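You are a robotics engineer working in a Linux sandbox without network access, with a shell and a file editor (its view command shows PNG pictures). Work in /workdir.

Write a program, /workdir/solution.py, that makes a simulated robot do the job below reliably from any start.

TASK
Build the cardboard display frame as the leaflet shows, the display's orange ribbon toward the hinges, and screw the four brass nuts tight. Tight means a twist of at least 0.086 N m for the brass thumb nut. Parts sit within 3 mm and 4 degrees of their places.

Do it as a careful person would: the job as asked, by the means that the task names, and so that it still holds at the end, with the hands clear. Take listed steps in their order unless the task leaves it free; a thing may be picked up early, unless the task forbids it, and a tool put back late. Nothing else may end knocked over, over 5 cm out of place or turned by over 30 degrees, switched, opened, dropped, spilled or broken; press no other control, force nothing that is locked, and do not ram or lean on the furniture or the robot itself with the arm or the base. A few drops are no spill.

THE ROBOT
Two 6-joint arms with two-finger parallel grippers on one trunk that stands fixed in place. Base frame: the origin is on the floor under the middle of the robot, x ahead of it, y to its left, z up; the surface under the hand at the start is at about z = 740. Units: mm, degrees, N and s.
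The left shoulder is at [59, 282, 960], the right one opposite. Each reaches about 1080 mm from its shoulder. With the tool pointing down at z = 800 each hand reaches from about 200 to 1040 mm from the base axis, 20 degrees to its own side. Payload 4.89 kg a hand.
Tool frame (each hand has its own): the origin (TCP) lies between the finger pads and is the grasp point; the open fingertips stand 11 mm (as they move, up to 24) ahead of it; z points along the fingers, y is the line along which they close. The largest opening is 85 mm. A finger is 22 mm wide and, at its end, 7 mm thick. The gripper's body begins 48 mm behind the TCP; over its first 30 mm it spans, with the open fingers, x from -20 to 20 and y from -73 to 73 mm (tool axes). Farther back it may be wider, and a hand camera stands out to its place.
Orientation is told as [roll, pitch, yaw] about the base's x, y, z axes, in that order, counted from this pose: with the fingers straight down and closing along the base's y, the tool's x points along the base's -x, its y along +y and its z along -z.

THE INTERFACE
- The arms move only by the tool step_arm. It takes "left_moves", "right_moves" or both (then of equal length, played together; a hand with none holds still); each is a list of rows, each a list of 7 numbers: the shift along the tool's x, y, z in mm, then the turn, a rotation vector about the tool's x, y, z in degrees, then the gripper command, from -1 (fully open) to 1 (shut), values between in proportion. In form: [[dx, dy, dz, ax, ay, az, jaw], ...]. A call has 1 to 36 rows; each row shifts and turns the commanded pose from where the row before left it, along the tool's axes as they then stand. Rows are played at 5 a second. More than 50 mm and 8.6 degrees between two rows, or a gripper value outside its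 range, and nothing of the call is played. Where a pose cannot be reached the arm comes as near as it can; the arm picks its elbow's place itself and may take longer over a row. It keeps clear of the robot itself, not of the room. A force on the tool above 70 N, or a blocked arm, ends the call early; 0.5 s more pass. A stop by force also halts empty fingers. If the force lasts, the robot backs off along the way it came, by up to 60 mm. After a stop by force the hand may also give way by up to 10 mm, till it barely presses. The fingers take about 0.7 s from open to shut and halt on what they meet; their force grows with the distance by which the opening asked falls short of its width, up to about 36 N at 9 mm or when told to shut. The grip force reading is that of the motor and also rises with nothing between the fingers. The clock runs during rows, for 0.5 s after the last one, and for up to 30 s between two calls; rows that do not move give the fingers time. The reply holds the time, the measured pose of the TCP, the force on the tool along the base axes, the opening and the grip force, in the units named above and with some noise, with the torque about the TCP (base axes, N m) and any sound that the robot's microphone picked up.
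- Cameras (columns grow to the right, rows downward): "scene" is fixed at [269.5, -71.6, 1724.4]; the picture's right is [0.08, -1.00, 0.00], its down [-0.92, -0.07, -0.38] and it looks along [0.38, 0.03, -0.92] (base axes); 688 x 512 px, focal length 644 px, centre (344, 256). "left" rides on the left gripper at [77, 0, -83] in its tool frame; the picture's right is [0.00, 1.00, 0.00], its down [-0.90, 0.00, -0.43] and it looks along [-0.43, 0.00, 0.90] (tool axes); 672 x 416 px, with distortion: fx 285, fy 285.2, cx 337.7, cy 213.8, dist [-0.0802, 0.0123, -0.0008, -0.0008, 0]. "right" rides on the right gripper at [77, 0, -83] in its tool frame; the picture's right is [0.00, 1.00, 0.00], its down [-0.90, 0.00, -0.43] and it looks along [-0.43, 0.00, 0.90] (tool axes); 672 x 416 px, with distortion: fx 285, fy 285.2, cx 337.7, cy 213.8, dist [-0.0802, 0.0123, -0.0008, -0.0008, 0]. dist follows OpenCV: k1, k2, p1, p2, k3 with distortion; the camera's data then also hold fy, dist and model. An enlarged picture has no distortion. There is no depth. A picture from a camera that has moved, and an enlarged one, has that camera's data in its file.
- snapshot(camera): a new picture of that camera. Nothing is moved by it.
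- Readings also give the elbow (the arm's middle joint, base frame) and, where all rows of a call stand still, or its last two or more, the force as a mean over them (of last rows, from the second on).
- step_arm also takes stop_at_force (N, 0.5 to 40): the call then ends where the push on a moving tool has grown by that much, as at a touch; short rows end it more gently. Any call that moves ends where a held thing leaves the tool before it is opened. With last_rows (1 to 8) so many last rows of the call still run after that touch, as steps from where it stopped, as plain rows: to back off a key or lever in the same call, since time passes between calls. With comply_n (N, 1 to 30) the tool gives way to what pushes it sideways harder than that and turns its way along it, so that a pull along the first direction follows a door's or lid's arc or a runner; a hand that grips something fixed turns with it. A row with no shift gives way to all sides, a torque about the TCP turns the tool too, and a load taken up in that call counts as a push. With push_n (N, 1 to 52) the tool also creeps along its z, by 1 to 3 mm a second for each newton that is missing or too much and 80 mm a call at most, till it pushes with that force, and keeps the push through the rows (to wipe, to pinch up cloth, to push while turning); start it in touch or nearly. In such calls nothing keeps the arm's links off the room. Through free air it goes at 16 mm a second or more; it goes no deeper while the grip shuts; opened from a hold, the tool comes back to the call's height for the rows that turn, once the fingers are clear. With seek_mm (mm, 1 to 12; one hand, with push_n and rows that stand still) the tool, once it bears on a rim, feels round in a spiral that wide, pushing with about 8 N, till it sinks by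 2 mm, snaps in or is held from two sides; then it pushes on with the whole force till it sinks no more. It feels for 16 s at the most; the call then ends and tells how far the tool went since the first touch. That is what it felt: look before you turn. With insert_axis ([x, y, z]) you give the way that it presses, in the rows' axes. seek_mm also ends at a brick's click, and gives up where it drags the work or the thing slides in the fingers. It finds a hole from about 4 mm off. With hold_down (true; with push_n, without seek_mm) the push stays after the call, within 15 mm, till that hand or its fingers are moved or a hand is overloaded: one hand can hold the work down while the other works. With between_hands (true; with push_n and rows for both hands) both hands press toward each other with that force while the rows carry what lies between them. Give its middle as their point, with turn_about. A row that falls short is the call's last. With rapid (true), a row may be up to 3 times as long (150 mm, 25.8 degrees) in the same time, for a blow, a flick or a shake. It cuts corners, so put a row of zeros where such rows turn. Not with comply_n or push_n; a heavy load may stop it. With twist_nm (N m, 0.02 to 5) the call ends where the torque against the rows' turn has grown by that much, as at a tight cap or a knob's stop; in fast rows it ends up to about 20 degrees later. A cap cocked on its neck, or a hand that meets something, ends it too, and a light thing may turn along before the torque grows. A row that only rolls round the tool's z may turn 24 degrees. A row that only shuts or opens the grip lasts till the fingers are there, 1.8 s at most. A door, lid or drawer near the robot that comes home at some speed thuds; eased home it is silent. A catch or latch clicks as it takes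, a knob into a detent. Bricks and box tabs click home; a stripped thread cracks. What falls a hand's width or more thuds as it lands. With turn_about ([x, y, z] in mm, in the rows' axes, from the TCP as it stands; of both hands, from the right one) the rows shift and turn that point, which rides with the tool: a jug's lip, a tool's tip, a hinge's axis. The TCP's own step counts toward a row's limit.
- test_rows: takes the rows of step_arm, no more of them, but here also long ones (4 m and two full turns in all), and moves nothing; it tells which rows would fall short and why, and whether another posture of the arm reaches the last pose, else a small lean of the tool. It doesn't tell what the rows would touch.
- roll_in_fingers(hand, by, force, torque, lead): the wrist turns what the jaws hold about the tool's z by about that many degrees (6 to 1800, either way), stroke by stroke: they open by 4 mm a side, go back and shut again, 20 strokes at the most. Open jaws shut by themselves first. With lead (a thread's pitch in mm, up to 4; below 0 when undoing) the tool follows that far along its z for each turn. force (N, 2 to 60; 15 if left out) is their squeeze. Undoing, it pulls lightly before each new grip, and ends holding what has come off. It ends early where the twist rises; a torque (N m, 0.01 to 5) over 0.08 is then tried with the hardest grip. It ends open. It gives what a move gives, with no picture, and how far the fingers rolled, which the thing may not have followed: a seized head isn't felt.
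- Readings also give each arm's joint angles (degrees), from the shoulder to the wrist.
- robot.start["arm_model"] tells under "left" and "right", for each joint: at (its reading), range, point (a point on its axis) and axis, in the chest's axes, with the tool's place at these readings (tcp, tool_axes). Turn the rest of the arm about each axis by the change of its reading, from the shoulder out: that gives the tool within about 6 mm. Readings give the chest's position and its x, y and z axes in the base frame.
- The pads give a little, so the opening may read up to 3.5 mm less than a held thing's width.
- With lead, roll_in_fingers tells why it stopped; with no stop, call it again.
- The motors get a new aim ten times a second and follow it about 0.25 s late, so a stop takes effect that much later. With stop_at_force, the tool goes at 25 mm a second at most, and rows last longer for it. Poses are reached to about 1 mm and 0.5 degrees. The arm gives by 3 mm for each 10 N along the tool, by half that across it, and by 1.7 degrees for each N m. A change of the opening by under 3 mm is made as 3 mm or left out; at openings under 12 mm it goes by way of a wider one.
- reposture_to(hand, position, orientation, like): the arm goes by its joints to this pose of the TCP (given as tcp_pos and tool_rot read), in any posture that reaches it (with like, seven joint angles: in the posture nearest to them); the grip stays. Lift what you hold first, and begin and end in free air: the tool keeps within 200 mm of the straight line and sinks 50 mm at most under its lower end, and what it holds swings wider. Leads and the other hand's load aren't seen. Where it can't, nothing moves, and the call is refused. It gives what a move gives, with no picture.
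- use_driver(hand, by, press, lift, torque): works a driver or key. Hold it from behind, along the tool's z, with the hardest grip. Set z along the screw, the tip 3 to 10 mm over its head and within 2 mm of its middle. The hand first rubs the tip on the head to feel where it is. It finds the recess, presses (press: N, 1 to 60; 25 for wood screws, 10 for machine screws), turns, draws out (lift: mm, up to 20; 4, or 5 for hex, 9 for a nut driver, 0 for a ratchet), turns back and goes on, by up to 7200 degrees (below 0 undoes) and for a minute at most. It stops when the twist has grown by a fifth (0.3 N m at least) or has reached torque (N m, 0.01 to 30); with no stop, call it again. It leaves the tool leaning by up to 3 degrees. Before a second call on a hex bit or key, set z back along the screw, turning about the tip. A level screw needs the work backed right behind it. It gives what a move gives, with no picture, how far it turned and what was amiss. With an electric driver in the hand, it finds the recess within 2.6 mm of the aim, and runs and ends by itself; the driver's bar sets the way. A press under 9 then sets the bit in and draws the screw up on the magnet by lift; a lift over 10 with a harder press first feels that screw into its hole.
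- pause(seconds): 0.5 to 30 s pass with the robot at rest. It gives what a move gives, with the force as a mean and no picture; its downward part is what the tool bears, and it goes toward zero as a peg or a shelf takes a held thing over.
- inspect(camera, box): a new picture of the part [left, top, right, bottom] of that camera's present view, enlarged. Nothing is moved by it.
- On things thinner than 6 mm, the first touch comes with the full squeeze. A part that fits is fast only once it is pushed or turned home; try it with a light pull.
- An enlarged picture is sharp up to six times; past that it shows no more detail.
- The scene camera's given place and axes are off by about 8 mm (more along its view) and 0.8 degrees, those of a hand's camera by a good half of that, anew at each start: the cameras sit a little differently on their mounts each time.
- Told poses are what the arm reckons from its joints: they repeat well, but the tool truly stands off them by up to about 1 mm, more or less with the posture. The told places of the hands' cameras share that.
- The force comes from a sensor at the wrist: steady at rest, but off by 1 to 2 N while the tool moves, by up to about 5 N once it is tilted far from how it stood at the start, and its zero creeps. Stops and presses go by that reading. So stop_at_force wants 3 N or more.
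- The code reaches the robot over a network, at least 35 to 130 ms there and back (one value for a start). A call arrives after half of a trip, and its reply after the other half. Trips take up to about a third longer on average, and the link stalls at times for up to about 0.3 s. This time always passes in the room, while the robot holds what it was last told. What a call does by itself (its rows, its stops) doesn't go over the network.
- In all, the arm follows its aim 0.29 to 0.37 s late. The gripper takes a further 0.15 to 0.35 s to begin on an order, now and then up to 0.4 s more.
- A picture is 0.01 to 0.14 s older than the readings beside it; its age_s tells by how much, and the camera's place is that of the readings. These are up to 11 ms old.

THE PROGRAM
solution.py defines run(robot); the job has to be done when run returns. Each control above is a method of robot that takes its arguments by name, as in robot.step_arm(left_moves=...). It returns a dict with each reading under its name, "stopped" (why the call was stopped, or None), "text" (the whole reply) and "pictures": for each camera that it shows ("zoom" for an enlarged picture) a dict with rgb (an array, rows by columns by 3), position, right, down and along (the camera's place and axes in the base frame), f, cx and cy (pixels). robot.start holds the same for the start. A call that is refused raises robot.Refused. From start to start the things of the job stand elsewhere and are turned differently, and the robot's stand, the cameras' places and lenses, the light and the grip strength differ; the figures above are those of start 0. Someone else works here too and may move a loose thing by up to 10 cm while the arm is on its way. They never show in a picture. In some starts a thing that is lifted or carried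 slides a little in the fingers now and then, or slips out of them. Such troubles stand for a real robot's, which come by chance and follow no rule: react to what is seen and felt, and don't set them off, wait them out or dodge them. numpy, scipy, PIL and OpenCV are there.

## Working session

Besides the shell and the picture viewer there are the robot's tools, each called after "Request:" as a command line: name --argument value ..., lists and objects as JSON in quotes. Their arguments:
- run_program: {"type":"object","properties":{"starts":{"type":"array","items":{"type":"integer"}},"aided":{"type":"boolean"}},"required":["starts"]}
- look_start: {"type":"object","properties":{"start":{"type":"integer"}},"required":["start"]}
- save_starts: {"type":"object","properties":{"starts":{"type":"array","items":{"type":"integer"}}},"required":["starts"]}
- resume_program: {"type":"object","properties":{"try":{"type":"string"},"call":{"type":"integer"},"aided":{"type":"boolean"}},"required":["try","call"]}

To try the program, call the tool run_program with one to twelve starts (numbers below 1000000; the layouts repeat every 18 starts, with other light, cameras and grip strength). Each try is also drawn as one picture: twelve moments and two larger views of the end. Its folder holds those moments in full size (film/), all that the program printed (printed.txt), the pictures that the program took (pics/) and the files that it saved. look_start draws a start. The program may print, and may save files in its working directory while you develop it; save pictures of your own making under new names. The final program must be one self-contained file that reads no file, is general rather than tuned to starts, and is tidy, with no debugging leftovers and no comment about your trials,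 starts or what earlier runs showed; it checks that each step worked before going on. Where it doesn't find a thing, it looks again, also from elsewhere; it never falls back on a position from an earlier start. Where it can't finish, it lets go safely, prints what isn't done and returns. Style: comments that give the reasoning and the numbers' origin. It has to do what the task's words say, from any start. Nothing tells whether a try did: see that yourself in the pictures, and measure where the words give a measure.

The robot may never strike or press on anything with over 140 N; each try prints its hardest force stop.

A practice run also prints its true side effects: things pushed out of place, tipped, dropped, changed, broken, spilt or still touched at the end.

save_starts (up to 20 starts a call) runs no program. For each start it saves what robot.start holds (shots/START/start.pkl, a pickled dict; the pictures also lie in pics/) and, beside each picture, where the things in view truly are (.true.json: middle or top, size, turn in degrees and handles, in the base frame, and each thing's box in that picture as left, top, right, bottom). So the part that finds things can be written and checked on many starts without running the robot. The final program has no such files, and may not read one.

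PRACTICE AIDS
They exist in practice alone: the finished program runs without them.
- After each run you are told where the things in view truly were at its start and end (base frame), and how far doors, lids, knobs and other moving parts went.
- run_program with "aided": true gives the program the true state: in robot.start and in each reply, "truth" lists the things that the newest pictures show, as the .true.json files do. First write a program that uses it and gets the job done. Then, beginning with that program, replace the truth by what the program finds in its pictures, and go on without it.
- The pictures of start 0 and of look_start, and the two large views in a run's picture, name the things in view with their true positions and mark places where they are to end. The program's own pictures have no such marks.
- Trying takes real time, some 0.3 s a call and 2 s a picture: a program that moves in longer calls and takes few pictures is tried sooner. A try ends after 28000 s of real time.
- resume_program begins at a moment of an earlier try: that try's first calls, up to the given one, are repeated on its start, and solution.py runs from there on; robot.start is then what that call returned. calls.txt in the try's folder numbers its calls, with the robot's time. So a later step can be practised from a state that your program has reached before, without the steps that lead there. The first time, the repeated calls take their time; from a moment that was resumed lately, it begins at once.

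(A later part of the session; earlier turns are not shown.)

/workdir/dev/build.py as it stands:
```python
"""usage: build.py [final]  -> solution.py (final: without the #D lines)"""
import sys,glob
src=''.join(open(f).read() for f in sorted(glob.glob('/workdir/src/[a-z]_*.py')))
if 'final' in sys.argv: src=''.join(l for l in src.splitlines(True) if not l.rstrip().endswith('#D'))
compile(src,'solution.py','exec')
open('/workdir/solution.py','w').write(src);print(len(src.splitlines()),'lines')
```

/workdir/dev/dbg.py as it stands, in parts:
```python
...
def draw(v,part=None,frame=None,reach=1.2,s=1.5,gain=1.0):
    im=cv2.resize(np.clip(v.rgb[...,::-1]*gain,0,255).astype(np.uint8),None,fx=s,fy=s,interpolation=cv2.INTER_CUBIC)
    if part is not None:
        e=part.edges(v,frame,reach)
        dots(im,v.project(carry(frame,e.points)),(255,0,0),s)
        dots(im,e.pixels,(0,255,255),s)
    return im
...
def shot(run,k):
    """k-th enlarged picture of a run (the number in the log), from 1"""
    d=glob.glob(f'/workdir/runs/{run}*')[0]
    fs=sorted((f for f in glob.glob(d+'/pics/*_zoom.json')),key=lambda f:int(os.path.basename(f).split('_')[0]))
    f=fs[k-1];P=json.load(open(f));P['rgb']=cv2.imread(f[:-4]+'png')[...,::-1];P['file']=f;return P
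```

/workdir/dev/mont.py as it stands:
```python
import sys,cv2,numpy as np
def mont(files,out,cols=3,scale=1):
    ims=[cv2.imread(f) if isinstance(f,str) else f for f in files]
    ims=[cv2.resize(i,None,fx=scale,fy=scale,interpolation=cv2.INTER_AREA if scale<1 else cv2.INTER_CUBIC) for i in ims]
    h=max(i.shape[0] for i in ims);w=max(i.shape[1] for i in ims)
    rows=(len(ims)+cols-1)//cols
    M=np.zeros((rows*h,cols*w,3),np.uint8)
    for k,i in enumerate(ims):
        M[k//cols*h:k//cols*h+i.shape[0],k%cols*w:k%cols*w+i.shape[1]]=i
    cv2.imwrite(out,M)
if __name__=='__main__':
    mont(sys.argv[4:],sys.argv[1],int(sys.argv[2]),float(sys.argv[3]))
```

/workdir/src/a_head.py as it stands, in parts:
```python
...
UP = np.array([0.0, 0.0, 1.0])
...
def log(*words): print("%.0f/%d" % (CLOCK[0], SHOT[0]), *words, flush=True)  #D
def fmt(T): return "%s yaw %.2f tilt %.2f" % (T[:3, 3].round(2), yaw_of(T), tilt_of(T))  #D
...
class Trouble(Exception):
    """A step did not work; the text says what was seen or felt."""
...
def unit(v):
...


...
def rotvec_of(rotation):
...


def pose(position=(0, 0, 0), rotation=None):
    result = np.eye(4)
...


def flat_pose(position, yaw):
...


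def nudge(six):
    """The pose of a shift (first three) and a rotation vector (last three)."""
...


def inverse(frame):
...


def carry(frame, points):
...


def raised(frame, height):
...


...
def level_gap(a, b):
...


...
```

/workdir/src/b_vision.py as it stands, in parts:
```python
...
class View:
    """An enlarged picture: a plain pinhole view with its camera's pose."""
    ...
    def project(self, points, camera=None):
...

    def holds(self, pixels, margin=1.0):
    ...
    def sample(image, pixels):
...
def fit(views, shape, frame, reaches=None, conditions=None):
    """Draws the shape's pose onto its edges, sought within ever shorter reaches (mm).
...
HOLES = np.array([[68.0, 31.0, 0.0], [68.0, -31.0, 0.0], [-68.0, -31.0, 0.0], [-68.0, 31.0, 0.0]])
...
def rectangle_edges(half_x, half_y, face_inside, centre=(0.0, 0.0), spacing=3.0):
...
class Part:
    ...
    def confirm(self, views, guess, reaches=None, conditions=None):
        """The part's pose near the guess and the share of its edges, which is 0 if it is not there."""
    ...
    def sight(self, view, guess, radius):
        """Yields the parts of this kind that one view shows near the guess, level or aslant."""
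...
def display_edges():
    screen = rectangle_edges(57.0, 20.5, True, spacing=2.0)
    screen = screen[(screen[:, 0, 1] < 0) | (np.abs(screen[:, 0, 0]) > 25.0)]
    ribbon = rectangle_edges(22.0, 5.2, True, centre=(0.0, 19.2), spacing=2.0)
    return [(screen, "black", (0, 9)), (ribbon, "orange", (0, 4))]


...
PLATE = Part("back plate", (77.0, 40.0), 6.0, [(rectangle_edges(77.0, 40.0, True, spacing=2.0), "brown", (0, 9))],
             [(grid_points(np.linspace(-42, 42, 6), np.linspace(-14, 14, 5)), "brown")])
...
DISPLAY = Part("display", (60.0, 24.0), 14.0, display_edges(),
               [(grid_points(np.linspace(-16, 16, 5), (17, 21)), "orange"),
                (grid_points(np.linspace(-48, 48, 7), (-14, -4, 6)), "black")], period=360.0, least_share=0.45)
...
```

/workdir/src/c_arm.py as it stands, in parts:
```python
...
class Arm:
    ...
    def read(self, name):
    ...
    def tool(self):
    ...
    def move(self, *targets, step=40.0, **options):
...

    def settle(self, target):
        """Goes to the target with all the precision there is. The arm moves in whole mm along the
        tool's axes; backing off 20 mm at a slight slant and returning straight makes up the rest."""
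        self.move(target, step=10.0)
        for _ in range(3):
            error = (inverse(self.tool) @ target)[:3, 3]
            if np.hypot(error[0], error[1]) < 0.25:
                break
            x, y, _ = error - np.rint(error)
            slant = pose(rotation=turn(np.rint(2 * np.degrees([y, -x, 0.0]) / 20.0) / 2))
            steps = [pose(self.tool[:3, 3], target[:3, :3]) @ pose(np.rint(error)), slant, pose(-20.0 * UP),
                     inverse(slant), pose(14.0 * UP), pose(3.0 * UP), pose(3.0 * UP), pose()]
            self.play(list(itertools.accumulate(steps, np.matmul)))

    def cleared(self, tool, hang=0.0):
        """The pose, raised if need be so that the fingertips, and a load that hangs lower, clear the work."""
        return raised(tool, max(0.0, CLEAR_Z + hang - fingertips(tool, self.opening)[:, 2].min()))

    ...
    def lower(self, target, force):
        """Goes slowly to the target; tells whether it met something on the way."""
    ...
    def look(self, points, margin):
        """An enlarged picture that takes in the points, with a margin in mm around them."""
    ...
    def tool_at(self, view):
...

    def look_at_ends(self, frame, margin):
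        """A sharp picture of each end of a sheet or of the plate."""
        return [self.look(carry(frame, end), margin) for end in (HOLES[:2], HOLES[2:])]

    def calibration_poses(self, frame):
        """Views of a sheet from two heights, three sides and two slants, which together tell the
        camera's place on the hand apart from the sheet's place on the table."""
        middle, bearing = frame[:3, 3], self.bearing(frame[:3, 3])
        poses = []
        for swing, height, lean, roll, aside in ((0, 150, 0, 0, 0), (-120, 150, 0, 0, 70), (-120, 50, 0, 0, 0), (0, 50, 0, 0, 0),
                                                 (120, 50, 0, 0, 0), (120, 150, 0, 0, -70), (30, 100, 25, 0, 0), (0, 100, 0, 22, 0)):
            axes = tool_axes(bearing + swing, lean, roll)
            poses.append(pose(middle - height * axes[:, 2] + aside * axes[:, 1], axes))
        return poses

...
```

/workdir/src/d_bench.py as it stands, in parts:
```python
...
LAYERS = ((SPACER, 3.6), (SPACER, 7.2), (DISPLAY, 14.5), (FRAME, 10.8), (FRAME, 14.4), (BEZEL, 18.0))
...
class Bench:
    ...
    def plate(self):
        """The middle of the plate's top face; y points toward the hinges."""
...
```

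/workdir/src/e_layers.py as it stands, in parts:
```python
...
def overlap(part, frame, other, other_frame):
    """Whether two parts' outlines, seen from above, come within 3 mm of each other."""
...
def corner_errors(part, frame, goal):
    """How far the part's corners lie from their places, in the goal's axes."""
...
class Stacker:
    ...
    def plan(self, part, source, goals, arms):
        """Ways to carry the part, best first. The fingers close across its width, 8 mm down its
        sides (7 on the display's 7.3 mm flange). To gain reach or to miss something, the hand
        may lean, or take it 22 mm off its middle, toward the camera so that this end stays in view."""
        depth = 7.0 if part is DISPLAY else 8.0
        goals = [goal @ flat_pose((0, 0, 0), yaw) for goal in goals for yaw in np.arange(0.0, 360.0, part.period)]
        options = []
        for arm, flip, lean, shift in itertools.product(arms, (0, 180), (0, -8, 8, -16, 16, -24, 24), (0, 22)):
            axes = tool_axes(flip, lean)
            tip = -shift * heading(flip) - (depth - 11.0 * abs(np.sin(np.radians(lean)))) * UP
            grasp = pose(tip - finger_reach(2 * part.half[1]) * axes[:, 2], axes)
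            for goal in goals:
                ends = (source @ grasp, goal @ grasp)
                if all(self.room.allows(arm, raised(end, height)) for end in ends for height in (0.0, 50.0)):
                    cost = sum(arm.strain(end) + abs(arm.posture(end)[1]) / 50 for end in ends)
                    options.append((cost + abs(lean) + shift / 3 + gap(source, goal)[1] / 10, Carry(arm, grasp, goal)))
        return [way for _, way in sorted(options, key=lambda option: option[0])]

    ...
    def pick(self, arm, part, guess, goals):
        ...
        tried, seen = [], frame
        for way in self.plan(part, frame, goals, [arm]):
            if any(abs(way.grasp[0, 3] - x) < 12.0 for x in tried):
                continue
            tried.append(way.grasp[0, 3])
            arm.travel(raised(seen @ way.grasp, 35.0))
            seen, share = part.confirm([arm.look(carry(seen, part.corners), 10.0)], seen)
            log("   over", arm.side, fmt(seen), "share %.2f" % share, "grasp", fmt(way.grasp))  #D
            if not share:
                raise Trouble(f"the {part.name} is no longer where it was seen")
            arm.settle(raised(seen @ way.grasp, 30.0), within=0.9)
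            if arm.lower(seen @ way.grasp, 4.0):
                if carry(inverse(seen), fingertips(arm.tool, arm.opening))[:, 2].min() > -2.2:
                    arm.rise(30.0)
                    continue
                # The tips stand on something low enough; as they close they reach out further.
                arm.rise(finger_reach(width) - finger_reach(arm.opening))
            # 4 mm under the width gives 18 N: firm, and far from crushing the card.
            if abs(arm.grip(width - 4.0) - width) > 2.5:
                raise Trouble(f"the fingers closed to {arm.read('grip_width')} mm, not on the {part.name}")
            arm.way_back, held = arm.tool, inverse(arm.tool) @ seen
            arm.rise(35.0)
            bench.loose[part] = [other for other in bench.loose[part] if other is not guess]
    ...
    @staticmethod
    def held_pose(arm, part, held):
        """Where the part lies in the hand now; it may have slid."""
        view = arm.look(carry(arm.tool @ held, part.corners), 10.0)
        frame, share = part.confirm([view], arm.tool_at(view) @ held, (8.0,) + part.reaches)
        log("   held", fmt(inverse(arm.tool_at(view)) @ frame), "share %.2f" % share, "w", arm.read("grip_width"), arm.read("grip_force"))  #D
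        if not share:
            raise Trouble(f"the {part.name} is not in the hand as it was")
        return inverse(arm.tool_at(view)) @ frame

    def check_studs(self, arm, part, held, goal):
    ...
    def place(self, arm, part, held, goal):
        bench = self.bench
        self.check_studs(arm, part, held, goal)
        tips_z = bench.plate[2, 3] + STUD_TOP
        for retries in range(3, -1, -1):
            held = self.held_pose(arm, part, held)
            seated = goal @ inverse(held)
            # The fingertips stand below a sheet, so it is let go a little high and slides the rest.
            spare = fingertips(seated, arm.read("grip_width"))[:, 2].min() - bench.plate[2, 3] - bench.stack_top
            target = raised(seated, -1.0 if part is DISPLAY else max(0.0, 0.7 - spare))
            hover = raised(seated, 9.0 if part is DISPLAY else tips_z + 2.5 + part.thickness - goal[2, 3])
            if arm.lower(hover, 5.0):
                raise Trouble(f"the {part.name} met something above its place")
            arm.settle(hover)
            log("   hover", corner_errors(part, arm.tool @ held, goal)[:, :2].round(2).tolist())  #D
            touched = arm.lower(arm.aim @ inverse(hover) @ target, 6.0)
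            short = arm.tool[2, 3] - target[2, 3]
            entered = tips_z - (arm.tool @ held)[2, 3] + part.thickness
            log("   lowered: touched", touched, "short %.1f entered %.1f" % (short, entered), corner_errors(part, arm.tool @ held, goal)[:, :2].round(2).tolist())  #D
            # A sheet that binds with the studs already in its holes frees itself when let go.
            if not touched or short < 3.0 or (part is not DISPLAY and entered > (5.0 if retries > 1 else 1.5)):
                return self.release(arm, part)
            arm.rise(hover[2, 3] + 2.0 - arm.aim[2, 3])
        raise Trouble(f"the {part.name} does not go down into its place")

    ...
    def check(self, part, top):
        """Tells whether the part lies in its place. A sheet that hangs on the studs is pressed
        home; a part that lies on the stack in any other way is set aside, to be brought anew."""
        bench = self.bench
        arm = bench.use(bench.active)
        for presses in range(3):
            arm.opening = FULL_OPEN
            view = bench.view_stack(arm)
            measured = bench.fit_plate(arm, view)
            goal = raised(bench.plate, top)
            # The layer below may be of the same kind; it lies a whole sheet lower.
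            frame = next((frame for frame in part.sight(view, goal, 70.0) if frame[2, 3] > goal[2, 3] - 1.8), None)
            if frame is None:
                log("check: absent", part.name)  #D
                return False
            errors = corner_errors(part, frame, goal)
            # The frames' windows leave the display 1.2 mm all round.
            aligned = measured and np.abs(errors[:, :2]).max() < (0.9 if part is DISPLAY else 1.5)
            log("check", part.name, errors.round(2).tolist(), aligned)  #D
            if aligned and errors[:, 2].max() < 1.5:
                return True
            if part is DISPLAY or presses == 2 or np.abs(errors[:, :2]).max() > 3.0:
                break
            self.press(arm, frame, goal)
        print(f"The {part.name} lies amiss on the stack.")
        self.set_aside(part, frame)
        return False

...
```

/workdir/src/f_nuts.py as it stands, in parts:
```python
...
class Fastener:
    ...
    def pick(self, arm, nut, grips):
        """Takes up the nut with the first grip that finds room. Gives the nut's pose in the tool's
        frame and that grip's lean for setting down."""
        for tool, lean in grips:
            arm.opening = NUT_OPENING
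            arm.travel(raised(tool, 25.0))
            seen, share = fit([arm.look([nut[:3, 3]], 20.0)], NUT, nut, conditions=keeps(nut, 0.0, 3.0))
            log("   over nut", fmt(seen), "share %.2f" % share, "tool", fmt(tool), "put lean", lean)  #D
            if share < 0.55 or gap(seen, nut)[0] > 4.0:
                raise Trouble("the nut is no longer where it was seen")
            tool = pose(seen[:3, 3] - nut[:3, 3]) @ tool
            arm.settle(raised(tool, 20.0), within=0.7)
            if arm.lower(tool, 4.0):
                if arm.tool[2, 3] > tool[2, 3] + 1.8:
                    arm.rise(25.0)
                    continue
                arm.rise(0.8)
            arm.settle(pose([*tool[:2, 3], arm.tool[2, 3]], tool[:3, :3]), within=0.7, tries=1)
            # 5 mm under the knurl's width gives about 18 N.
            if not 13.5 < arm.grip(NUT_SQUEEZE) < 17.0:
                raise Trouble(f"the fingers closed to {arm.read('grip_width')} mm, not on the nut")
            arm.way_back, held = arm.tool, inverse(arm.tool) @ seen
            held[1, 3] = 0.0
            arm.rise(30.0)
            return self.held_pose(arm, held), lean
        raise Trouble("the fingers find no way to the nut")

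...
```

```bash
cd /workdir; python - <<'EOF'
def sub(p,old,new,n=1):
    s=open(p).read(); assert s.count(old)>=1,(p,old); assert n!=1 or s.count(old)==1,(p,old,s.count(old)); open(p,'w').write(s.replace(old,new))
def cut(p,a,b,new):
    s=open(p).read(); i=s.index(a); j=s.index(b,i); open(p,'w').write(s[:i]+new+s[j:])
open('/workdir/dev/ed.py','w').write('''def sub(p,old,new,n=1):
    p='/workdir/src/'+p
    s=open(p).read(); assert s.count(old)>=1,(p,old); assert n!=1 or s.count(old)==1,(p,old,s.count(old)); open(p,'w').write(s.replace(old,new))
def cut(p,a,b,new):
    p='/workdir/src/'+p
    s=open(p).read(); assert s.count(a)==1,(p,a,s.count(a)); i=s.index(a); j=s.index(b,i) if b else len(s); open(p,'w').write(s[:i]+new+s[j:])
A,B,C,D,E,F='a_head.py b_vision.py c_arm.py d_bench.py e_layers.py f_nuts.py'.split()
''')
EOF
python - <<'EOF'
exec(open('/workdir/dev/ed.py').read())
cut(C,'    def settle(self','    def cleared(','''    def settle(self, target):
        """The arm moves in whole mm along the tool's axes and sags a little; one more such step
        is made where it brings the tool nearer."""
        self.move(target, step=10.0)
        error = (inverse(self.tool) @ target)[:3, 3]
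        if np.abs(error).max() > 0.65:
            self.move(self.aim @ pose(np.rint(error) * (np.abs(error) > 0.65)))

''')
cut(C,'    def look_at_ends(','    def calibration_poses','''    def look_at_ends(self, frame, margin=14.0):
        """A sharp picture of each end of a part or of the plate."""
        return [self.look(carry(frame, end), margin) for end in (HOLES[:2], HOLES[2:])]

    def sharpen(self, part, frame):
        """A picture of a whole part tells its height to 2 mm; those of its ends tell it to 0.5."""
        return fit(self.look_at_ends(frame), part, frame, (1.5, 1.0, 0.7))[0]

''')
sub(E,'arm.settle(raised(seen @ way.grasp, 30.0), within=0.9)','arm.settle(raised(seen @ way.grasp, 25.0))')
sub(F,'arm.settle(raised(tool, 20.0), within=0.7)','arm.settle(raised(tool, 18.0))')
sub(F,'''            arm.settle(pose([*tool[:2, 3], arm.tool[2, 3]], tool[:3, :3]), within=0.7, tries=1)
''','')
sub(E,'''        log("   held", fmt(inverse(arm.tool_at(view)) @ frame), "share %.2f" % share, "w", arm.read("grip_width"), arm.read("grip_force"))  #D
        if not share:
            raise Trouble(f"the {part.name} is not in the hand as it was")
        return inverse(arm.tool_at(view)) @ frame
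''','''        if not share:
            raise Trouble(f"the {part.name} is not in the hand as it was")
        rough = frame  #D
        frame = arm.sharpen(part, frame) if sharp else frame
        log("   held", fmt(inverse(arm.tool_at(view)) @ frame), "share %.2f" % share, "w", arm.read("grip_width"), arm.read("grip_force"), "sharp-rough", (inverse(rough) @ frame)[:3, 3].round(2), rotvec_of((inverse(rough) @ frame)[:3, :3]).round(2))  #D
        return inverse(arm.tool_at(view)) @ frame
''')
sub(E,'def held_pose(arm, part, held):','def held_pose(arm, part, held, sharp=False):')
sub(E,'''            held = self.held_pose(arm, part, held)
            seated''','''            held = self.held_pose(arm, part, held, sharp=True)
            seated''')
sub(E,'''        sides (7 on the display's 7.3 mm flange). To gain reach or to miss something, the hand
        may lean, or take it 22 mm off its middle, toward the camera so that this end stays in view."""
        depth = 7.0 if part is DISPLAY else 8.0
''','''        sides; 7 on the display's 7.3 mm flange, and 3 on a sheet on the stack, to leave the one below.
        To gain reach or to miss something, the hand may lean, or take it 22 mm off its middle,
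        toward the camera so that this end stays in view."""
        depth = 7.0 if part is DISPLAY else 3.0 if overlap(part, source, PLATE, self.bench.plate) else 8.0
        leans = (0, -8, 8, -16, 16, -24, 24) if depth > 5.0 else (0,)
''')
sub(E,'(0, 180), (0, -8, 8, -16, 16, -24, 24), (0, 22))','(0, 180), leans, (0, 22))')
cut(E,'            # The layer below may be of the same kind;','            errors = corner_errors(part, frame, goal)','''            frame = next(part.sight(view, goal, 70.0), None)
            frame = None if frame is None else arm.sharpen(part, frame)
            # The layer below may be of the same kind; it lies a whole sheet lower.
            if frame is None or (level_gap(frame, goal) < 2.0 and frame[2, 3] < goal[2, 3] - 1.8):
                log("check: absent", part.name)  #D
                return False
''')
sub(E,'if aligned and errors[:, 2].max() < 1.5:','if aligned and errors[:, 2].max() < (2.5 if presses else 1.8):')
EOF
python dev/build.py; python dev/names.py | grep -v "unused local"
```

```text
1659 lines
unused globals {'run'}
max line 141
```

Request:
run_program --starts '[4,17]'

```text
start 4: the program ran to its end; ended at 490 s after 506 calls; force stops 0; side effects: none; picture: runs/020_start4/film.png
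truly, at the start (base frame, mm): oak back plate middle [628.0, -64.0, 756.0], turned -44.0 degrees; brown spacer sheet middle [426.0, -8.0, 754.0], turned -47.0 degrees; brown spacer sheet middle [837.0, -128.0, 754.0], turned -41.0 degrees; white frame sheet middle [766.0, -211.0, 754.0], turned -42.0 degrees; white frame sheet middle [509.0, 65.0, 754.0], turned -47.0 degrees; green bezel sheet middle [591.0, 138.0, 754.0], turned -48.0 degrees; display panel middle [725.0, 6.0, 747.0], turned -54.0 degrees; brass thumb nut middle [479.0, -165.0, 746.0], turned -100.0 degrees; brass thumb nut middle [394.0, -105.0, 746.0], turned -57.0 degrees; brass thumb nut middle [712.0, -272.0, 746.0], turned -60.0 degrees; brass thumb nut middle [624.0, -311.0, 746.0], turned -87.0 degrees; sheet rest middle [509.0, 65.0, 746.0], turned -48.0 degrees; frame leaflet middle [826.0, 136.0, 873.0], turned -46.0 degrees; mailer left front ear middle [833.0, -496.0, 741.0], turned to -0.0 degrees (shut 90.0, open 0.0); mailer left inner wall middle [839.0, -379.0, 741.0], turned to 0.0 degrees (shut 90.0, open 0.0); mailer left wall top middle [863.0, -403.0, 741.0], turned to 0.0 degrees (shut 90.0, open 0.0)
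truly, at the end (base frame, mm): oak back plate middle [629.0, -64.0, 756.0], turned -44.0 degrees; brown spacer sheet middle [623.0, -70.0, 749.0], turned -44.0 degrees; brown spacer sheet middle [623.0, -70.0, 752.0], turned -44.0 degrees; white frame sheet middle [837.0, -127.0, 754.0], turned -41.0 degrees; white frame sheet middle [590.0, 137.0, 754.0], turned -48.0 degrees; green bezel sheet middle [427.0, -9.0, 754.0], turned -47.0 degrees; display panel middle [623.0, -70.0, 754.0], turned -44.0 degrees; brass thumb nut middle [479.0, -165.0, 746.0], turned -100.0 degrees; brass thumb nut middle [394.0, -105.0, 746.0], turned -57.0 degrees; brass thumb nut middle [712.0, -272.0, 746.0], turned -60.0 degrees; brass thumb nut middle [624.0, -311.0, 746.0], turned -87.0 degrees; door middle [440.0, 793.0, 999.0], turned to 0.0 degrees (shut 0.0, open 100.0); peg strip middle [552.0, -148.0, 747.0], turned -45.0 degrees
truly, parts that move: mailer left front ear turns from 90 (shut) to 0 (open) degrees: -0 at the start, -0 to -0 on the way, -0 at the end; mailer left inner wall turns from 90 (shut) to 0 (open) degrees: 0 at the start, 0 to 0 on the way, 0 at the end; mailer left wall top turns from 90 (shut) to 0 (open) degrees: 0 at the start, 0 to 0 on the way, 0 at the end; door turns from 0 (shut) to 100 (open) degrees: 0 at the start, 0 to 0 on the way, 0 at the end; mailer left outer wall turns from 90 (shut) to 0 (open) degrees: -0 at the start, -0 to -0 on the way, -0 at the end; door lever turns from 0 (shut) to 40 (open) degrees: -0 at the start, -0 to -0 on the way, -0 at the end
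: [array([447.,  -4.])]}
435/270 overview plate None
435/270 survey {'brown spacer': [], 'display': [], 'white frame': [array([611., 142.]), array([ 857., -124.])], 'green bezel': [array([447.,  -4.])]}
435/270 overview plate [623.   -71.38 746.67] yaw -43.94 tilt 0.08
435/270 survey {'brown spacer': [], 'display': [], 'white frame': [array([611., 142.]), array([ 857., -124.])], 'green bezel': [array([447.,  -4.])]}
435/270 overview plate [623.38 -71.72 746.71] yaw -43.76 tilt 0.01
435/270 survey {'brown spacer': [], 'display': [], 'white frame': [array([611., 142.]), array([ 857., -124.])], 'green bezel': [array([447.,  -4.])]}
The display is not to be seen; it may lie under another part.
443/273 plate left [622.58 -69.44 746.49] yaw -43.63 tilt 0.01 share 1.00
443/275 check: absent display
447/284 overview plate [642.25 -66.05 741.95] yaw -44.11 tilt 0.01
447/284 survey {'brown spacer': [], 'display': [], 'white frame': [array([611., 142.]), array([ 857., -124.])], 'green bezel': [array([447.,  -4.])]}
462/296 overview plate None
462/296 survey {'brown spacer': [], 'display': [], 'white frame': [array([611., 142.]), array([ 857., -124.])], 'green bezel': [array([447.,  -4.])]}
462/296 overview plate None
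462/296 survey {'brown spacer': [], 'display': [], 'white frame': [array([611., 142.]), array([ 857., -124.])], 'green bezel': [array([447.,  -4.])]}
462/296 overview plate [622.95 -68.9  748.2 ] yaw -44.00 tilt 0.13
462/296 survey {'brown spacer': [], 'display': [], 'white frame': [array([611., 142.]), array([ 857., -124.])], 'green bezel': [array([447.,  -4.])]}
478/308 overview plate None
478/308 survey {'brown spacer': [], 'display': [], 'white frame': [array([611., 142.]), array([ 857., -124.])], 'green bezel': [array([447.,  -4.])]}
478/308 overview plate [622.96 -71.48 746.38] yaw -43.96 tilt 0.07
478/308 survey {'brown spacer': [], 'display': [], 'white frame': [array([611., 142.]), array([ 857., -124.])], 'green bezel': [array([447.,  -4.])]}
478/308 overview plate [623.44 -71.69 746.52] yaw -43.82 tilt 0.01
478/308 survey {'brown spacer': [], 'display': [], 'white frame': [array([611., 142.]), array([ 857., -124.])], 'green bezel': [array([447.,  -4.])]}
The display is not to be seen; it may lie under another part.
486/311 plate left [622.6  -69.37 746.59] yaw -43.59 tilt 0.01 share 1.00
486/313 check: absent display
490/313 end
Not done: lay the display, lay the white frame, lay the white frame, lay the green bezel, screw 4 of the nuts tight.

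start 17: the program ran to its end; ended at 531 s after 510 calls; force stops 0; side effects: none; picture: runs/020_start17/film.png
truly, at the start (base frame, mm): oak back plate middle [686.0, 42.0, 756.0], turned -44.0 degrees; brown spacer sheet middle [488.0, 120.0, 754.0], turned -44.0 degrees; brown spacer sheet middle [874.0, -31.0, 754.0], turned -44.0 degrees; white frame sheet middle [799.0, -111.0, 754.0], turned -45.0 degrees; white frame sheet middle [566.0, 198.0, 754.0], turned -44.0 degrees; green bezel sheet middle [643.0, 276.0, 754.0], turned -45.0 degrees; display panel middle [751.0, 128.0, 747.0], turned -38.0 degrees; brass thumb nut middle [823.0, 143.0, 746.0], turned -87.0 degrees; brass thumb nut middle [543.0, 10.0, 746.0], turned 136.0 degrees; brass thumb nut middle [576.0, -109.0, 746.0], turned 145.0 degrees; brass thumb nut middle [692.0, -113.0, 746.0], turned -139.0 degrees; sheet rest middle [566.0, 198.0, 746.0], turned -45.0 degrees; peg strip middle [622.0, -7.0, 747.0], turned -45.0 degrees; sheet rest middle [837.0, -71.0, 746.0], turned -43.0 degrees; frame leaflet middle [934.0, 254.0, 873.0], turned -48.0 degrees; mailer left inner wall middle [909.0, -238.0, 741.0], turned to 0.0 degrees (shut 90.0, open 0.0)
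truly, at the end (base frame, mm): oak back plate middle [686.0, 42.0, 756.0], turned -44.0 degrees; brown spacer sheet middle [681.0, 36.0, 749.0], turned -44.0 degrees; brown spacer sheet middle [681.0, 36.0, 752.0], turned -44.0 degrees; white frame sheet middle [799.0, -111.0, 754.0], turned -45.0 degrees; white frame sheet middle [644.0, 277.0, 754.0], turned -44.0 degrees; green bezel sheet middle [488.0, 120.0, 754.0], turned -44.0 degrees; display panel middle [681.0, 37.0, 754.0], turned -44.0 degrees; brass thumb nut middle [823.0, 143.0, 746.0], turned -87.0 degrees; brass thumb nut middle [543.0, 10.0, 746.0], turned 136.0 degrees; brass thumb nut middle [576.0, -109.0, 746.0], turned 145.0 degrees; brass thumb nut middle [692.0, -113.0, 746.0], turned -139.0 degrees; sheet rest middle [566.0, 198.0, 746.0], turned -45.0 degrees
truly, parts that move: mailer left inner wall turns from 90 (shut) to 0 (open) degrees: 0 at the start, 0 to 0 on the way, 0 at the end; mailer left wall top turns from 90 (shut) to 0 (open) degrees: 0 at the start, 0 to 0 on the way, 0 at the end; mailer left front ear turns from 90 (shut) to 0 (open) degrees: -0 at the start, -0 to -0 on the way, -0 at the end
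[array([671., 282.])], 'green bezel': [array([495., 117.])]}
452/272 overview plate [680.96  36.   747.96] yaw -44.48 tilt 0.06
452/272 survey {'brown spacer': [], 'display': [], 'white frame': [array([671., 282.])], 'green bezel': [array([495., 117.])]}
469/284 overview plate None
469/284 survey {'brown spacer': [], 'display': [], 'white frame': [array([671., 282.])], 'green bezel': [array([495., 117.])]}
469/284 overview plate [672.32  28.22 747.41] yaw -44.17 tilt 0.02
469/284 survey {'brown spacer': [], 'display': [], 'white frame': [array([671., 282.])], 'green bezel': [array([495., 117.])]}
469/284 overview plate [680.08  35.66 746.74] yaw -44.24 tilt 0.11
469/284 survey {'brown spacer': [], 'display': [], 'white frame': [array([671., 282.])], 'green bezel': [array([495., 117.])]}
The display is not to be seen; it may lie under another part.
478/287 plate left [681.39  35.79 746.38] yaw -44.23 tilt 0.00 share 0.92
478/289 check: absent display
482/298 overview plate None
482/298 survey {'brown spacer': [], 'display': [], 'white frame': [array([671., 283.])], 'green bezel': [array([496., 117.])]}
501/310 overview plate None
501/310 survey {'brown spacer': [], 'display': [], 'white frame': [array([671., 283.])], 'green bezel': [array([496., 117.])]}
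501/310 overview plate [680.3   35.52 747.22] yaw -44.11 tilt 0.05
501/310 survey {'brown spacer': [], 'display': [], 'white frame': [array([671., 283.])], 'green bezel': [array([496., 117.])]}
501/310 overview plate [680.97  35.97 748.25] yaw -44.44 tilt 0.07
501/310 survey {'brown spacer': [], 'display': [], 'white frame': [array([671., 283.])], 'green bezel': [array([496., 117.])]}
518/322 overview plate None
518/322 survey {'brown spacer': [], 'display': [], 'white frame': [array([671., 283.])], 'green bezel': [array([496., 117.])]}
518/322 overview plate [672.08  28.39 747.85] yaw -44.05 tilt 0.03
518/322 survey {'brown spacer': [], 'display': [], 'white frame': [array([671., 283.])], 'green bezel': [array([496., 117.])]}
518/322 overview plate [679.81  35.25 746.98] yaw -44.24 tilt 0.09
518/322 survey {'brown spacer': [], 'display': [], 'white frame': [array([671., 283.])], 'green bezel': [array([496., 117.])]}
The display is not to be seen; it may lie under another part.
526/325 plate left [681.33  35.64 746.27] yaw -44.20 tilt 0.00 share 0.90
526/327 check: absent display
531/327 end
Not done: lay the display, lay the white frame, lay the white frame, lay the green bezel, screw 4 of the nuts tight.
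```

```bash
cd /workdir; for s in 4 17; do grep -v "survey\|overview" runs/020_start$s/printed.txt | cut -c1-200 | head -36; echo; done
```

```text
32/17 calibrated left brown spacer 8 [-1.92 -2.64  0.99] [-0.28 -0.08 -0.03] [425.86  -7.58 755.41] yaw 133.03 tilt 0.09 [(202, 0.15), (202, 0.05), (172, 0.09), (187, 0.16), (192, 0.11), (202, 0.1), (
58/25 calibrated right brown spacer 8 [-3.35 -5.09 -5.03] [-0.15 -0.22 -0.09] [427.22  -9.49 754.74] yaw 133.11 tilt 0.07 [(202, 0.12), (202, 0.06), (197, 0.07), (200, 0.07), (202, 0.08), (202, 0.08),
66/28 plate left [622.29 -69.27 746.67] yaw -43.62 tilt 0.01 share 1.00
68/29 sighted brown spacer [425.24  -7.63 755.68] yaw 133.05 tilt 0.37
70/30    over left [425.95  -7.57 755.75] yaw 133.02 tilt 0.09 share 0.91 grasp [-0.    0.    5.73] yaw -0.00 tilt 180.00
77/31    held [1.03 0.41 5.39] yaw -0.05 tilt 179.77 share 0.84 w 78.0 18.4 sharp-rough [0. 0. 0.] [0. 0. 0.]
80/32    near studs [ 0.12 -0.06  0.03] yaw 0.05 share 1.00
81/35    held [0.89 0.46 5.46] yaw -0.05 tilt 179.81 share 0.82 w 78.0 18.3 sharp-rough [-0.17 -0.1   0.  ] [ 0.03 -0.03  0.07]
86/35    hover [[0.05, 0.31], [0.23, 0.31], [0.05, -0.04], [0.23, -0.04]]
88/35    lowered: touched False short -0.3 entered 20.8 [[-0.0, 0.52], [0.17, 0.52], [-0.01, 0.17], [0.17, 0.17]]
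93/38 plate left [622.24 -69.46 746.78] yaw -43.68 tilt 0.01 share 1.00
93/40 check brown spacer [[-0.47, -0.33, 0.24], [-0.54, -0.33, 0.13], [-0.47, -0.19, 0.36], [-0.54, -0.19, 0.25]] True
102/43 plate right [624.02 -71.45 745.82] yaw -43.55 tilt 0.01 share 0.99
104/44 sighted brown spacer [ 838.07 -129.31  754.49] yaw 138.71 tilt 0.36
106/45    over right [ 837.96 -129.32  755.17] yaw 138.69 tilt 0.10 share 0.97 grasp [-0.    0.    5.73] yaw -0.00 tilt 180.00
114/46    held [-0.06 -1.2   5.1 ] yaw -0.25 tilt 179.34 share 0.79 w 78.0 17.9 sharp-rough [0. 0. 0.] [0. 0. 0.]
118/47    near studs [-0.17  0.17  0.02] yaw 0.08 share 0.86
118/50    held [-0.06 -1.15  5.08] yaw -0.19 tilt 179.35 share 0.84 w 78.0 17.7 sharp-rough [-0.04  0.01 -0.07] [ 0.05  0.07 -0.06]
124/50    hover [[0.66, -0.44], [0.46, -0.44], [0.66, -0.05], [0.46, -0.05]]
124/50    stop right 125.0 stopped in row 4 (right hand): the force on the tool changed by as much as was asked; the commanded pose now l [-0.1  0.3  0.1]
125/50    lowered: touched True short 14.2 entered 1.9 [[0.09, 0.06], [0.03, 0.06], [0.09, 0.18], [0.03, 0.18]]
126/53    held [-0.09 -1.11  5.12] yaw -0.22 tilt 179.23 share 0.82 w 78.0 17.9 sharp-rough [-0.1  -0.05 -0.12] [ 0.04 -0.03  0.01]
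128/53    hover [[0.4, 0.14], [0.3, 0.13], [0.4, 0.34], [0.3, 0.34]]
130/53    lowered: touched False short 0.2 entered 15.9 [[0.4, -0.01], [0.3, -0.01], [0.4, 0.2], [0.3, 0.19]]
134/56 plate right [624.17 -71.11 746.12] yaw -43.47 tilt 0.01 share 0.99
134/58 check brown spacer [[0.12, 0.53, 0.42], [0.28, 0.53, 0.43], [0.12, 0.23, 0.44], [0.28, 0.23, 0.45]] True
142/61 plate left [622.89 -69.53 746.26] yaw -43.71 tilt 0.00 share 0.87
144/62 sighted display [724.44   5.88 754.25] yaw -53.91 tilt 0.72
146/63    over left [724.41   6.17 754.46] yaw -53.89 tilt 0.55 share 0.82 grasp [ 0.   0.  14.5] yaw 180.00 tilt 180.00
154/64    held [ 0.63  0.05 14.35] yaw 179.87 tilt 179.66 share 0.78 w 47.9 18.0 sharp-rough [0. 0. 0.] [0. 0. 0.]
156/65    near studs [-0.28  0.26  0.02] yaw -0.03 share 0.74
157/68    held [-0.06 -0.43 16.15] yaw 179.62 tilt 178.21 share 0.76 w 47.9 18.3 sharp-rough [ 0.71 -0.5  -1.88] [ 0.32 -1.48  0.26]
162/68    hover [[0.37, -0.12], [0.61, -0.12], [0.37, -0.72], [0.61, -0.72]]
162/68    stop left 164.3 stopped in row 4 (left hand): the force on the tool changed by as much as was asked; the commanded pose now li [-0.1 -0.6 -0.1]
164/68    lowered: touched True short 1.5 entered 25.0 [[0.35, -0.47], [0.51, -0.47], [0.35, -0.87], [0.51, -0.87]]
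169/71 plate left [622.63 -69.29 746.51] yaw -43.61 tilt 0.01 share 0.99

34/17 calibrated left brown spacer 8 [ 2.4  -2.1   1.28] [ 0.13 -0.52 -0.13] [488.68 119.86 755.44] yaw 136.44 tilt 0.17 [(202, 0.1), (202, 0.06), (159, 0.13), (195, 0.1), (178, 0.06), (202, 0.1), (20
64/25 calibrated right brown spacer 8 [-1.16  2.37  2.68] [ 0.45  0.04 -0.04] [486.68 120.27 754.63] yaw 136.45 tilt 0.16 [(202, 0.1), (202, 0.1), (189, 0.12), (192, 0.06), (194, 0.1), (202, 0.08), (2
73/28 plate left [681.13  36.03 746.14] yaw -44.33 tilt 0.01 share 1.00
76/29 sighted brown spacer [488.33 119.74 755.3 ] yaw 136.45 tilt 0.17
78/30    over left [488.75 119.94 755.48] yaw 136.40 tilt 0.01 share 0.92 grasp [-0.    0.    5.73] yaw -0.00 tilt 180.00
86/31    held [-0.07 -0.15  5.96] yaw 0.02 tilt 179.51 share 0.88 w 78.1 18.2 sharp-rough [0. 0. 0.] [0. 0. 0.]
90/32    near studs [0.14 0.   0.01] yaw -0.14 share 0.76
91/35    held [-0.11 -0.37  6.05] yaw 0.03 tilt 179.59 share 0.83 w 78.1 18.5 sharp-rough [-0.03  0.24 -0.02] [ 0.06  0.03 -0.03]
96/35    hover [[-0.28, 0.73], [0.12, 0.73], [-0.28, -0.07], [0.12, -0.07]]
98/35    lowered: touched False short 0.4 entered 20.6 [[-0.57, 0.59], [-0.16, 0.59], [-0.57, -0.2], [-0.17, -0.21]]
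103/38 plate left [681.17  36.33 746.39] yaw -44.46 tilt 0.00 share 0.95
103/40 check brown spacer [[0.37, -0.04, 0.36], [0.26, -0.04, 0.23], [0.37, 0.16, 0.43], [0.26, 0.16, 0.3]] True
132/64 plate right [679.17  36.52 746.03] yaw -44.39 tilt 0.00 share 0.86
134/65 sighted brown spacer [872.98 -31.36 754.28] yaw 135.79 tilt 0.59
136/66    over right [872.7  -30.9  754.64] yaw 135.82 tilt 0.31 share 0.92 grasp [-0.    0.    5.73] yaw -0.00 tilt 180.00
144/67    held [ 0.1  -0.04  4.95] yaw 0.16 tilt 179.65 share 0.81 w 78.1 18.2 sharp-rough [0. 0. 0.] [0. 0. 0.]
147/68    near studs [-0.16  0.11  0.01] yaw 0.00 share 0.98
148/71    held [ 0.28 -0.07  5.06] yaw 0.18 tilt 179.74 share 0.88 w 78.1 18.1 sharp-rough [ 0.18 -0.03 -0.07] [0.04 0.01 0.02]
154/71    hover [[0.07, -0.34], [-0.36, -0.34], [0.07, 0.5], [-0.36, 0.5]]
156/71    lowered: touched False short 0.3 entered 16.3 [[0.57, 0.0], [0.14, -0.0], [0.56, 0.84], [0.14, 0.84]]
161/74 plate right [679.27  35.75 746.14] yaw -44.08 tilt 0.00 share 0.82
161/76 check brown spacer [[0.61, -0.05, -0.2], [0.65, -0.05, -0.18], [0.61, -0.12, 0.48], [0.65, -0.12, 0.5]] True
170/79 plate left [681.08  35.29 746.21] yaw -44.17 tilt 0.00 share 0.92
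172/80 sighted display [751.34 126.83 754.19] yaw -38.34 tilt 0.85
173/81    over left [751.34 127.2  754.23] yaw -38.31 tilt 0.43 share 0.81 grasp [ 0.   0.  14.5] yaw 180.00 tilt 180.00
182/82    held [ 0.27 -0.59 14.49] yaw 179.90 tilt 179.96 share 0.82 w 48.0 18.6 sharp-rough [0. 0. 0.] [0. 0. 0.]
184/83    near studs [0.04 0.12 0.01] yaw 0.02 share 0.76
186/86    held [-0.28 -1.05 16.07] yaw 179.63 tilt 178.76 share 0.79 w 48.0 19.2 sharp-rough [ 0.58 -0.52 -1.79] [ 0.31 -1.4   0.31]
191/86    hover [[-0.1, -0.35], [-0.31, -0.35], [-0.1, 0.16], [-0.31, 0.16]]
193/86    lowered: touched False short 0.3 entered 26.2 [[1.05, -0.29], [0.84, -0.29], [1.04, 0.22], [0.84, 0.22]]
198/89 plate left [681.29  35.7  746.54] yaw -44.27 tilt 0.00 share 0.97
198/91 check: absent display
The display is not to be seen; it may lie under another part.
245/125 sighted green bezel [644.05 275.3  755.25] yaw 135.44 tilt 0.21
247/126    over left [644.25 275.22 755.54] yaw 135.42 tilt 0.17 share 0.94 grasp [-0.    0.    5.73] yaw -0.00 tilt 180.00
254/127    held [-0.5  -0.23  4.52] yaw 0.08 tilt 179.79 share 0.86 w 78.1 17.7 sharp-rough [0. 0. 0.] [0. 0. 0.]
```

```bash
cd /workdir; grep "check\|held" runs/020_start4/printed.txt | cut -c1-160 | sed -n 8,12p; cat > /tmp/t.py <<'EOF'
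exec(open('/workdir/dev/dbg.py').read())
C=nudge(np.array([-1.92,-2.64,0.99,-0.28,-0.08,-0.03]))
v=View(shot('020_start4',69),C)
goal=flat_pose([622.63,-69.29,746.51+14.5],-43.61)
f=next(DISPLAY.sight(v,goal,70.))
print(fmt(f),corner_errors(DISPLAY,f,goal).round(2).tolist())
v2=View(shot('020_start4',72),C);v3=View(shot('020_start4',73),C)
f3,s=fit([v2,v3],DISPLAY,f,(1.5,1.0,0.7));print(fmt(f3),s,corner_errors(DISPLAY,f3,goal).round(2).tolist())
ims=[draw(x,DISPLAY,f,0.8,s=1.2) for x in (v,v2,v3)]+[draw(View(shot('020_start4',66),C),s=1.2)]
cv2.imwrite('view/a.png',np.vstack([np.hstack(ims[:2]),np.hstack(ims[2:])]))
EOF
python /tmp/t.py
```

```text
154/64    held [ 0.63  0.05 14.35] yaw 179.87 tilt 179.66 share 0.78 w 47.9 18.0 sharp-rough [0. 0. 0.] [0. 0. 0.]
157/68    held [-0.06 -0.43 16.15] yaw 179.62 tilt 178.21 share 0.76 w 47.9 18.3 sharp-rough [ 0.71 -0.5  -1.88] [ 0.32 -1.48  0.26]
169/73 check: absent display
221/109    held [-0.9   0.28  4.2 ] yaw -0.04 tilt 179.71 share 0.78 w 78.0 18.0 sharp-rough [0. 0. 0.] [0. 0. 0.]
224/110    held [-0.74  0.38  4.02] yaw -0.09 tilt 179.80 share 0.84 w 78.0 17.9 sharp-rough [0. 0. 0.] [0. 0. 0.]
[622.08 -69.68 761.43] yaw -44.05 tilt 0.73 [[-0.31, -0.19, 1.17], [0.06, -0.2, 1.2], [-0.32, -1.13, -0.36], [0.05, -1.13, -0.33]]
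[622.2  -70.4  757.89] yaw -43.80 tilt 2.33 0.6213017751479291 [[0.42, -0.9, -5.65], [0.57, -0.9, -5.44], [0.33, -1.3, -0.81], [0.47, -1.3, -0.6]]
```

View /workdir/view/a.png

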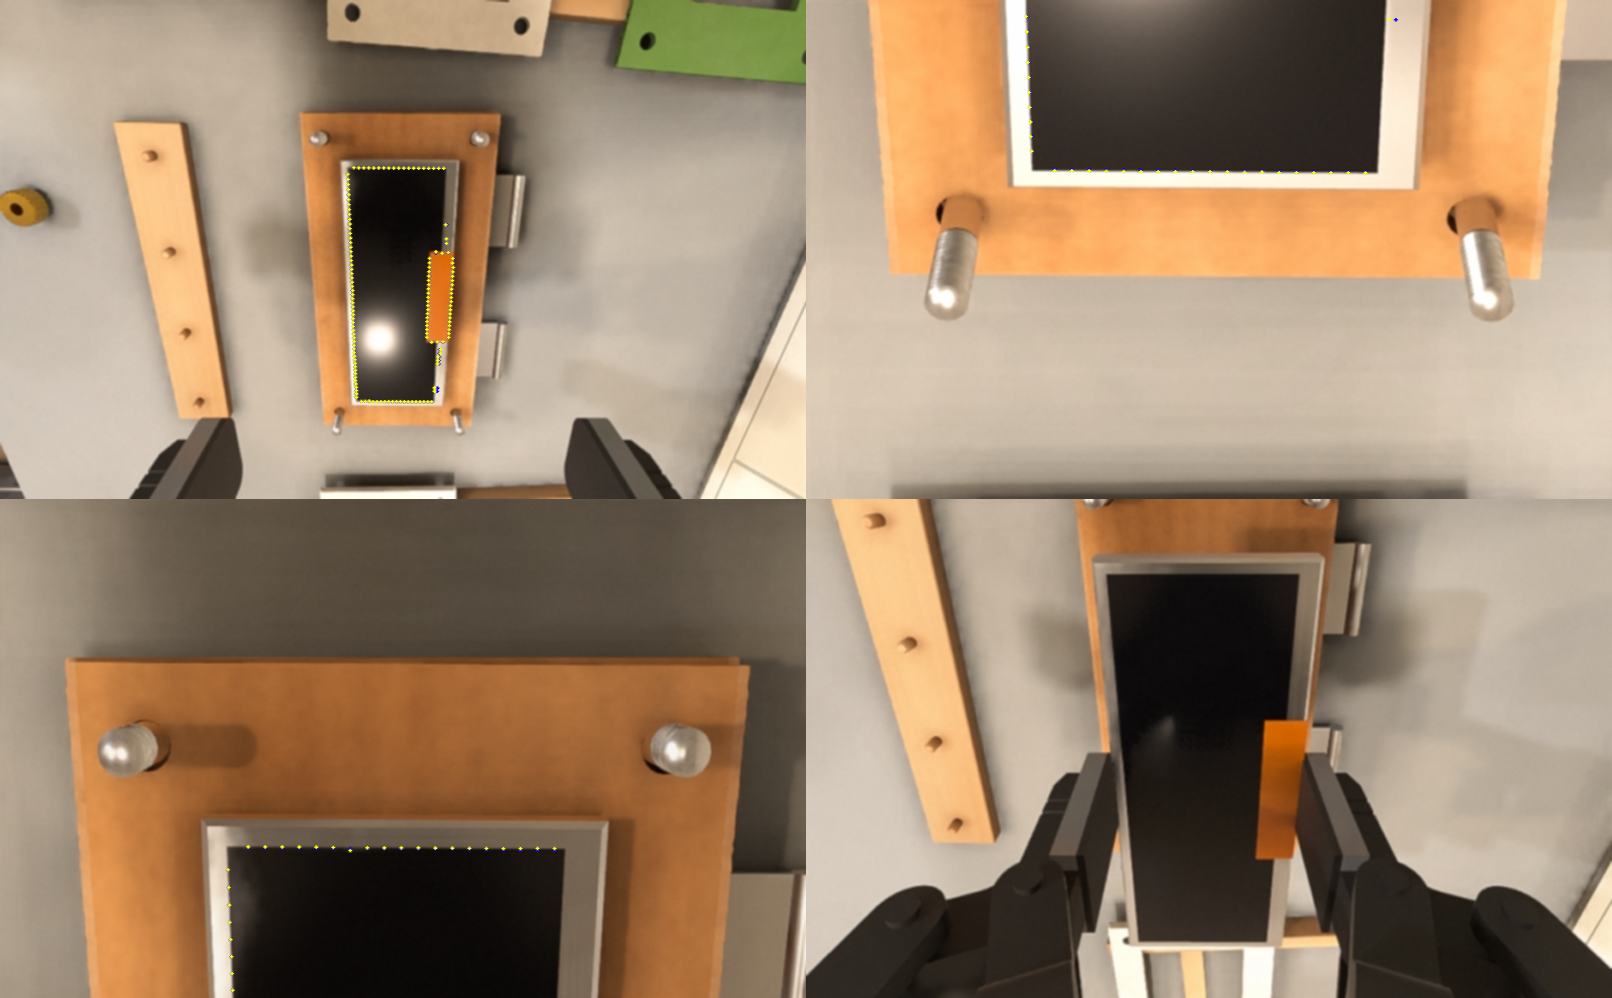

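```bash
cd /workdir; cat > /tmp/t.py <<'EOF'
exec(open('/workdir/dev/dbg.py').read())
def prof(vs,frame,x0,y0,x1,y1,w):
    n=int(np.hypot(x1-x0,y1-y0)/0.05)
    t=np.linspace(0,1,n); d=unit(np.array([x1-x0,y1-y0,0.])); s=np.cross(UP,d)
    P=np.array([x0,y0,0])+t[:,None,None]*np.array([x1-x0,y1-y0,0])+np.linspace(-w,w,9)[None,:,None]*s
    for v in vs:
        px=v.project(carry(frame,P))
        if v.holds(px).all():
            p=v.sample(v.rgb,px).mean(1); g=np.sqrt((np.gradient(p,axis=0)**2).sum(1)); g=ndimage.gaussian_filter1d(g,2)
            pk=[i for i in range(1,n-1) if g[i]>=g[i-1] and g[i]>g[i+1] and g[i]>0.12*g.max()]
            return [round(float((x0+(x1-x0)*t[i]) if x0!=x1 else (y0+(y1-y0)*t[i])),2) for i in pk]
for run,C,ks,pl in (('020_start4',[-1.92,-2.64,0.99,-0.28,-0.08,-0.03],(72,73,69),[622.63,-69.29,746.51,-43.61]),
                 ('016_start4',[-1.93,-2.73,1.27,-0.28,-0.05,-0.12],(57,58,56),[622.72,-69.45,746.18,-43.66]),
                 ('020_start17',[2.4,-2.1,1.28,0.13,-0.52,-0.13],(90,91,87),[681.29,35.7,746.54,-44.27])):
    vs=[View(shot(run,k),nudge(np.array(C))) for k in ks]
    f=flat_pose(np.array(pl[:3])+14.5*UP,pl[3])
    print(run,'eye',carry(inverse(f),vs[0].eye).round(1))
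    for x in (-52,52):
        print(' x',x,prof(vs,f,x,-27,x,-17,2),prof(vs,f,x,15,x,27,2))
    for y in (-12,12):
        print(' y',y,prof(vs,f,-64,y,-53,y,2),prof(vs,f,53,y,64,y,2))
    print(' ribbon',prof(vs,f,0,10,0,28,8),prof(vs,f,-26,16,-18,16,1),prof(vs,f,18,16,26,16,1), 'opp',prof(vs,f,0,-27,0,-17,8))
EOF
python /tmp/t.py
```

```text
020_start4 eye [-78.8  -0.2 191.5]
 x -52 [-23.83, -23.08, -20.87] [19.07, 23.28, 24.04]
 x 52 [-24.54, -23.88, -21.62] [18.26, 22.53, 23.23]
 y -12 [-60.84, -60.33, -59.43, -57.22] [56.77, 58.98]
 y 12 [-60.68, -60.18, -59.28, -57.02] [56.87, 59.08]
 ribbon [13.36, 23.84] [-22.18] [22.18, 22.88] opp [-23.63, -21.22]
016_start4 eye [-79.8  -1.7 191.5]
 x -52 [-23.98, -23.23, -22.08, -21.02] [18.97, 23.13, 23.89]
 x 52 [-23.68, -23.03, -20.77] [19.17, 23.38, 24.09]
 y -12 [-60.53, -59.93, -59.03, -56.77] [57.12, 59.28]
 y 12 [-60.63, -60.03, -59.08, -56.87] [57.02, 59.13]
 ribbon [13.86, 24.24, 27.4] [-22.08] [22.58] opp [-23.23, -20.77]
020_start17 eye [-77.3   1.5 189.9]
 x -52 [-22.93, -20.02] [19.97, 24.14, 24.89]
 x 52 [-23.28, -22.58, -20.37] [19.57, 23.79, 24.49]
 y -12 [-60.74, -60.18, -57.07] [56.82, 59.03]
 y 12 [-60.58, -60.08, -59.18, -56.97] [56.92, 59.08]
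 ribbon [14.51, 24.94] [-22.08] [20.92, 21.62, 22.23, 22.98] opp [-22.48, -20.02]
```

```bash
cd /workdir; python - <<'EOF'
exec(open('/workdir/dev/ed.py').read())
sub(B,'rectangle_edges(57.0, 20.5, True, spacing=2.0)','rectangle_edges(57.0, 20.0, True, centre=(0.0, -1.0), spacing=2.0)')
sub(B,'rectangle_edges(22.0, 5.2, True, centre=(0.0, 19.2), spacing=2.0)','rectangle_edges(22.1, 5.2, True, centre=(0.0, 18.9), spacing=2.0)')
sub(E,'''            if frame is None or (level_gap(frame, goal) < 2.0 and frame[2, 3] < goal[2, 3] - 1.8):''','''            if frame is None or ((part, round(top - 3.6, 1)) in LAYERS and frame[2, 3] < goal[2, 3] - 1.8):''')
EOF
python dev/build.py; cat > /tmp/t.py <<'EOF'
exec(open('/workdir/dev/dbg.py').read())
for run,C,ks,pl in (('020_start4',[-1.92,-2.64,0.99,-0.28,-0.08,-0.03],(72,73,69),[622.63,-69.29,746.51,-43.61]),
                 ('016_start4',[-1.93,-2.73,1.27,-0.28,-0.05,-0.12],(57,58,56),[622.72,-69.45,746.18,-43.66]),
                 ('020_start17',[2.4,-2.1,1.28,0.13,-0.52,-0.13],(90,91,87),[681.29,35.7,746.54,-44.27])):
    vs=[View(shot(run,k),nudge(np.array(C))) for k in ks]
    goal=flat_pose(np.array(pl[:3])+14.5*UP,pl[3])
    f=next(DISPLAY.sight(vs[2],goal,70.)); print(DISPLAY.confirm(vs[2:],f)[1],corner_errors(DISPLAY,f,goal).round(2).tolist())
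    f3,s=fit(vs[:2],DISPLAY,f,(1.5,1.0,0.7));print(s,corner_errors(DISPLAY,f3,goal).round(2).tolist())
EOF
python /tmp/t.py
```

```text
1659 lines
1.0 [[0.02, 0.05, -1.25], [0.31, 0.05, -1.2], [0.02, -0.68, -0.68], [0.31, -0.69, -0.63]]
0.7085828343313373 [[-0.26, 0.18, -0.26], [0.11, 0.18, -0.39], [-0.26, -0.74, -0.08], [0.11, -0.74, -0.2]]
0.9940119760479041 [[0.53, -0.07, -0.99], [0.38, -0.07, -0.91], [0.53, 0.32, -0.98], [0.38, 0.32, -0.89]]
0.6387225548902196 [[0.26, -0.05, -0.11], [0.15, -0.05, -0.22], [0.26, 0.22, -0.15], [0.15, 0.22, -0.27]]
1.0 [[0.06, 0.97, -0.63], [0.2, 0.97, -0.5], [0.06, 0.63, -0.66], [0.2, 0.63, -0.53]]
0.6986027944111777 [[-0.09, 0.99, -0.16], [0.08, 0.99, -0.21], [-0.09, 0.58, -0.12], [0.08, 0.58, -0.17]]
```

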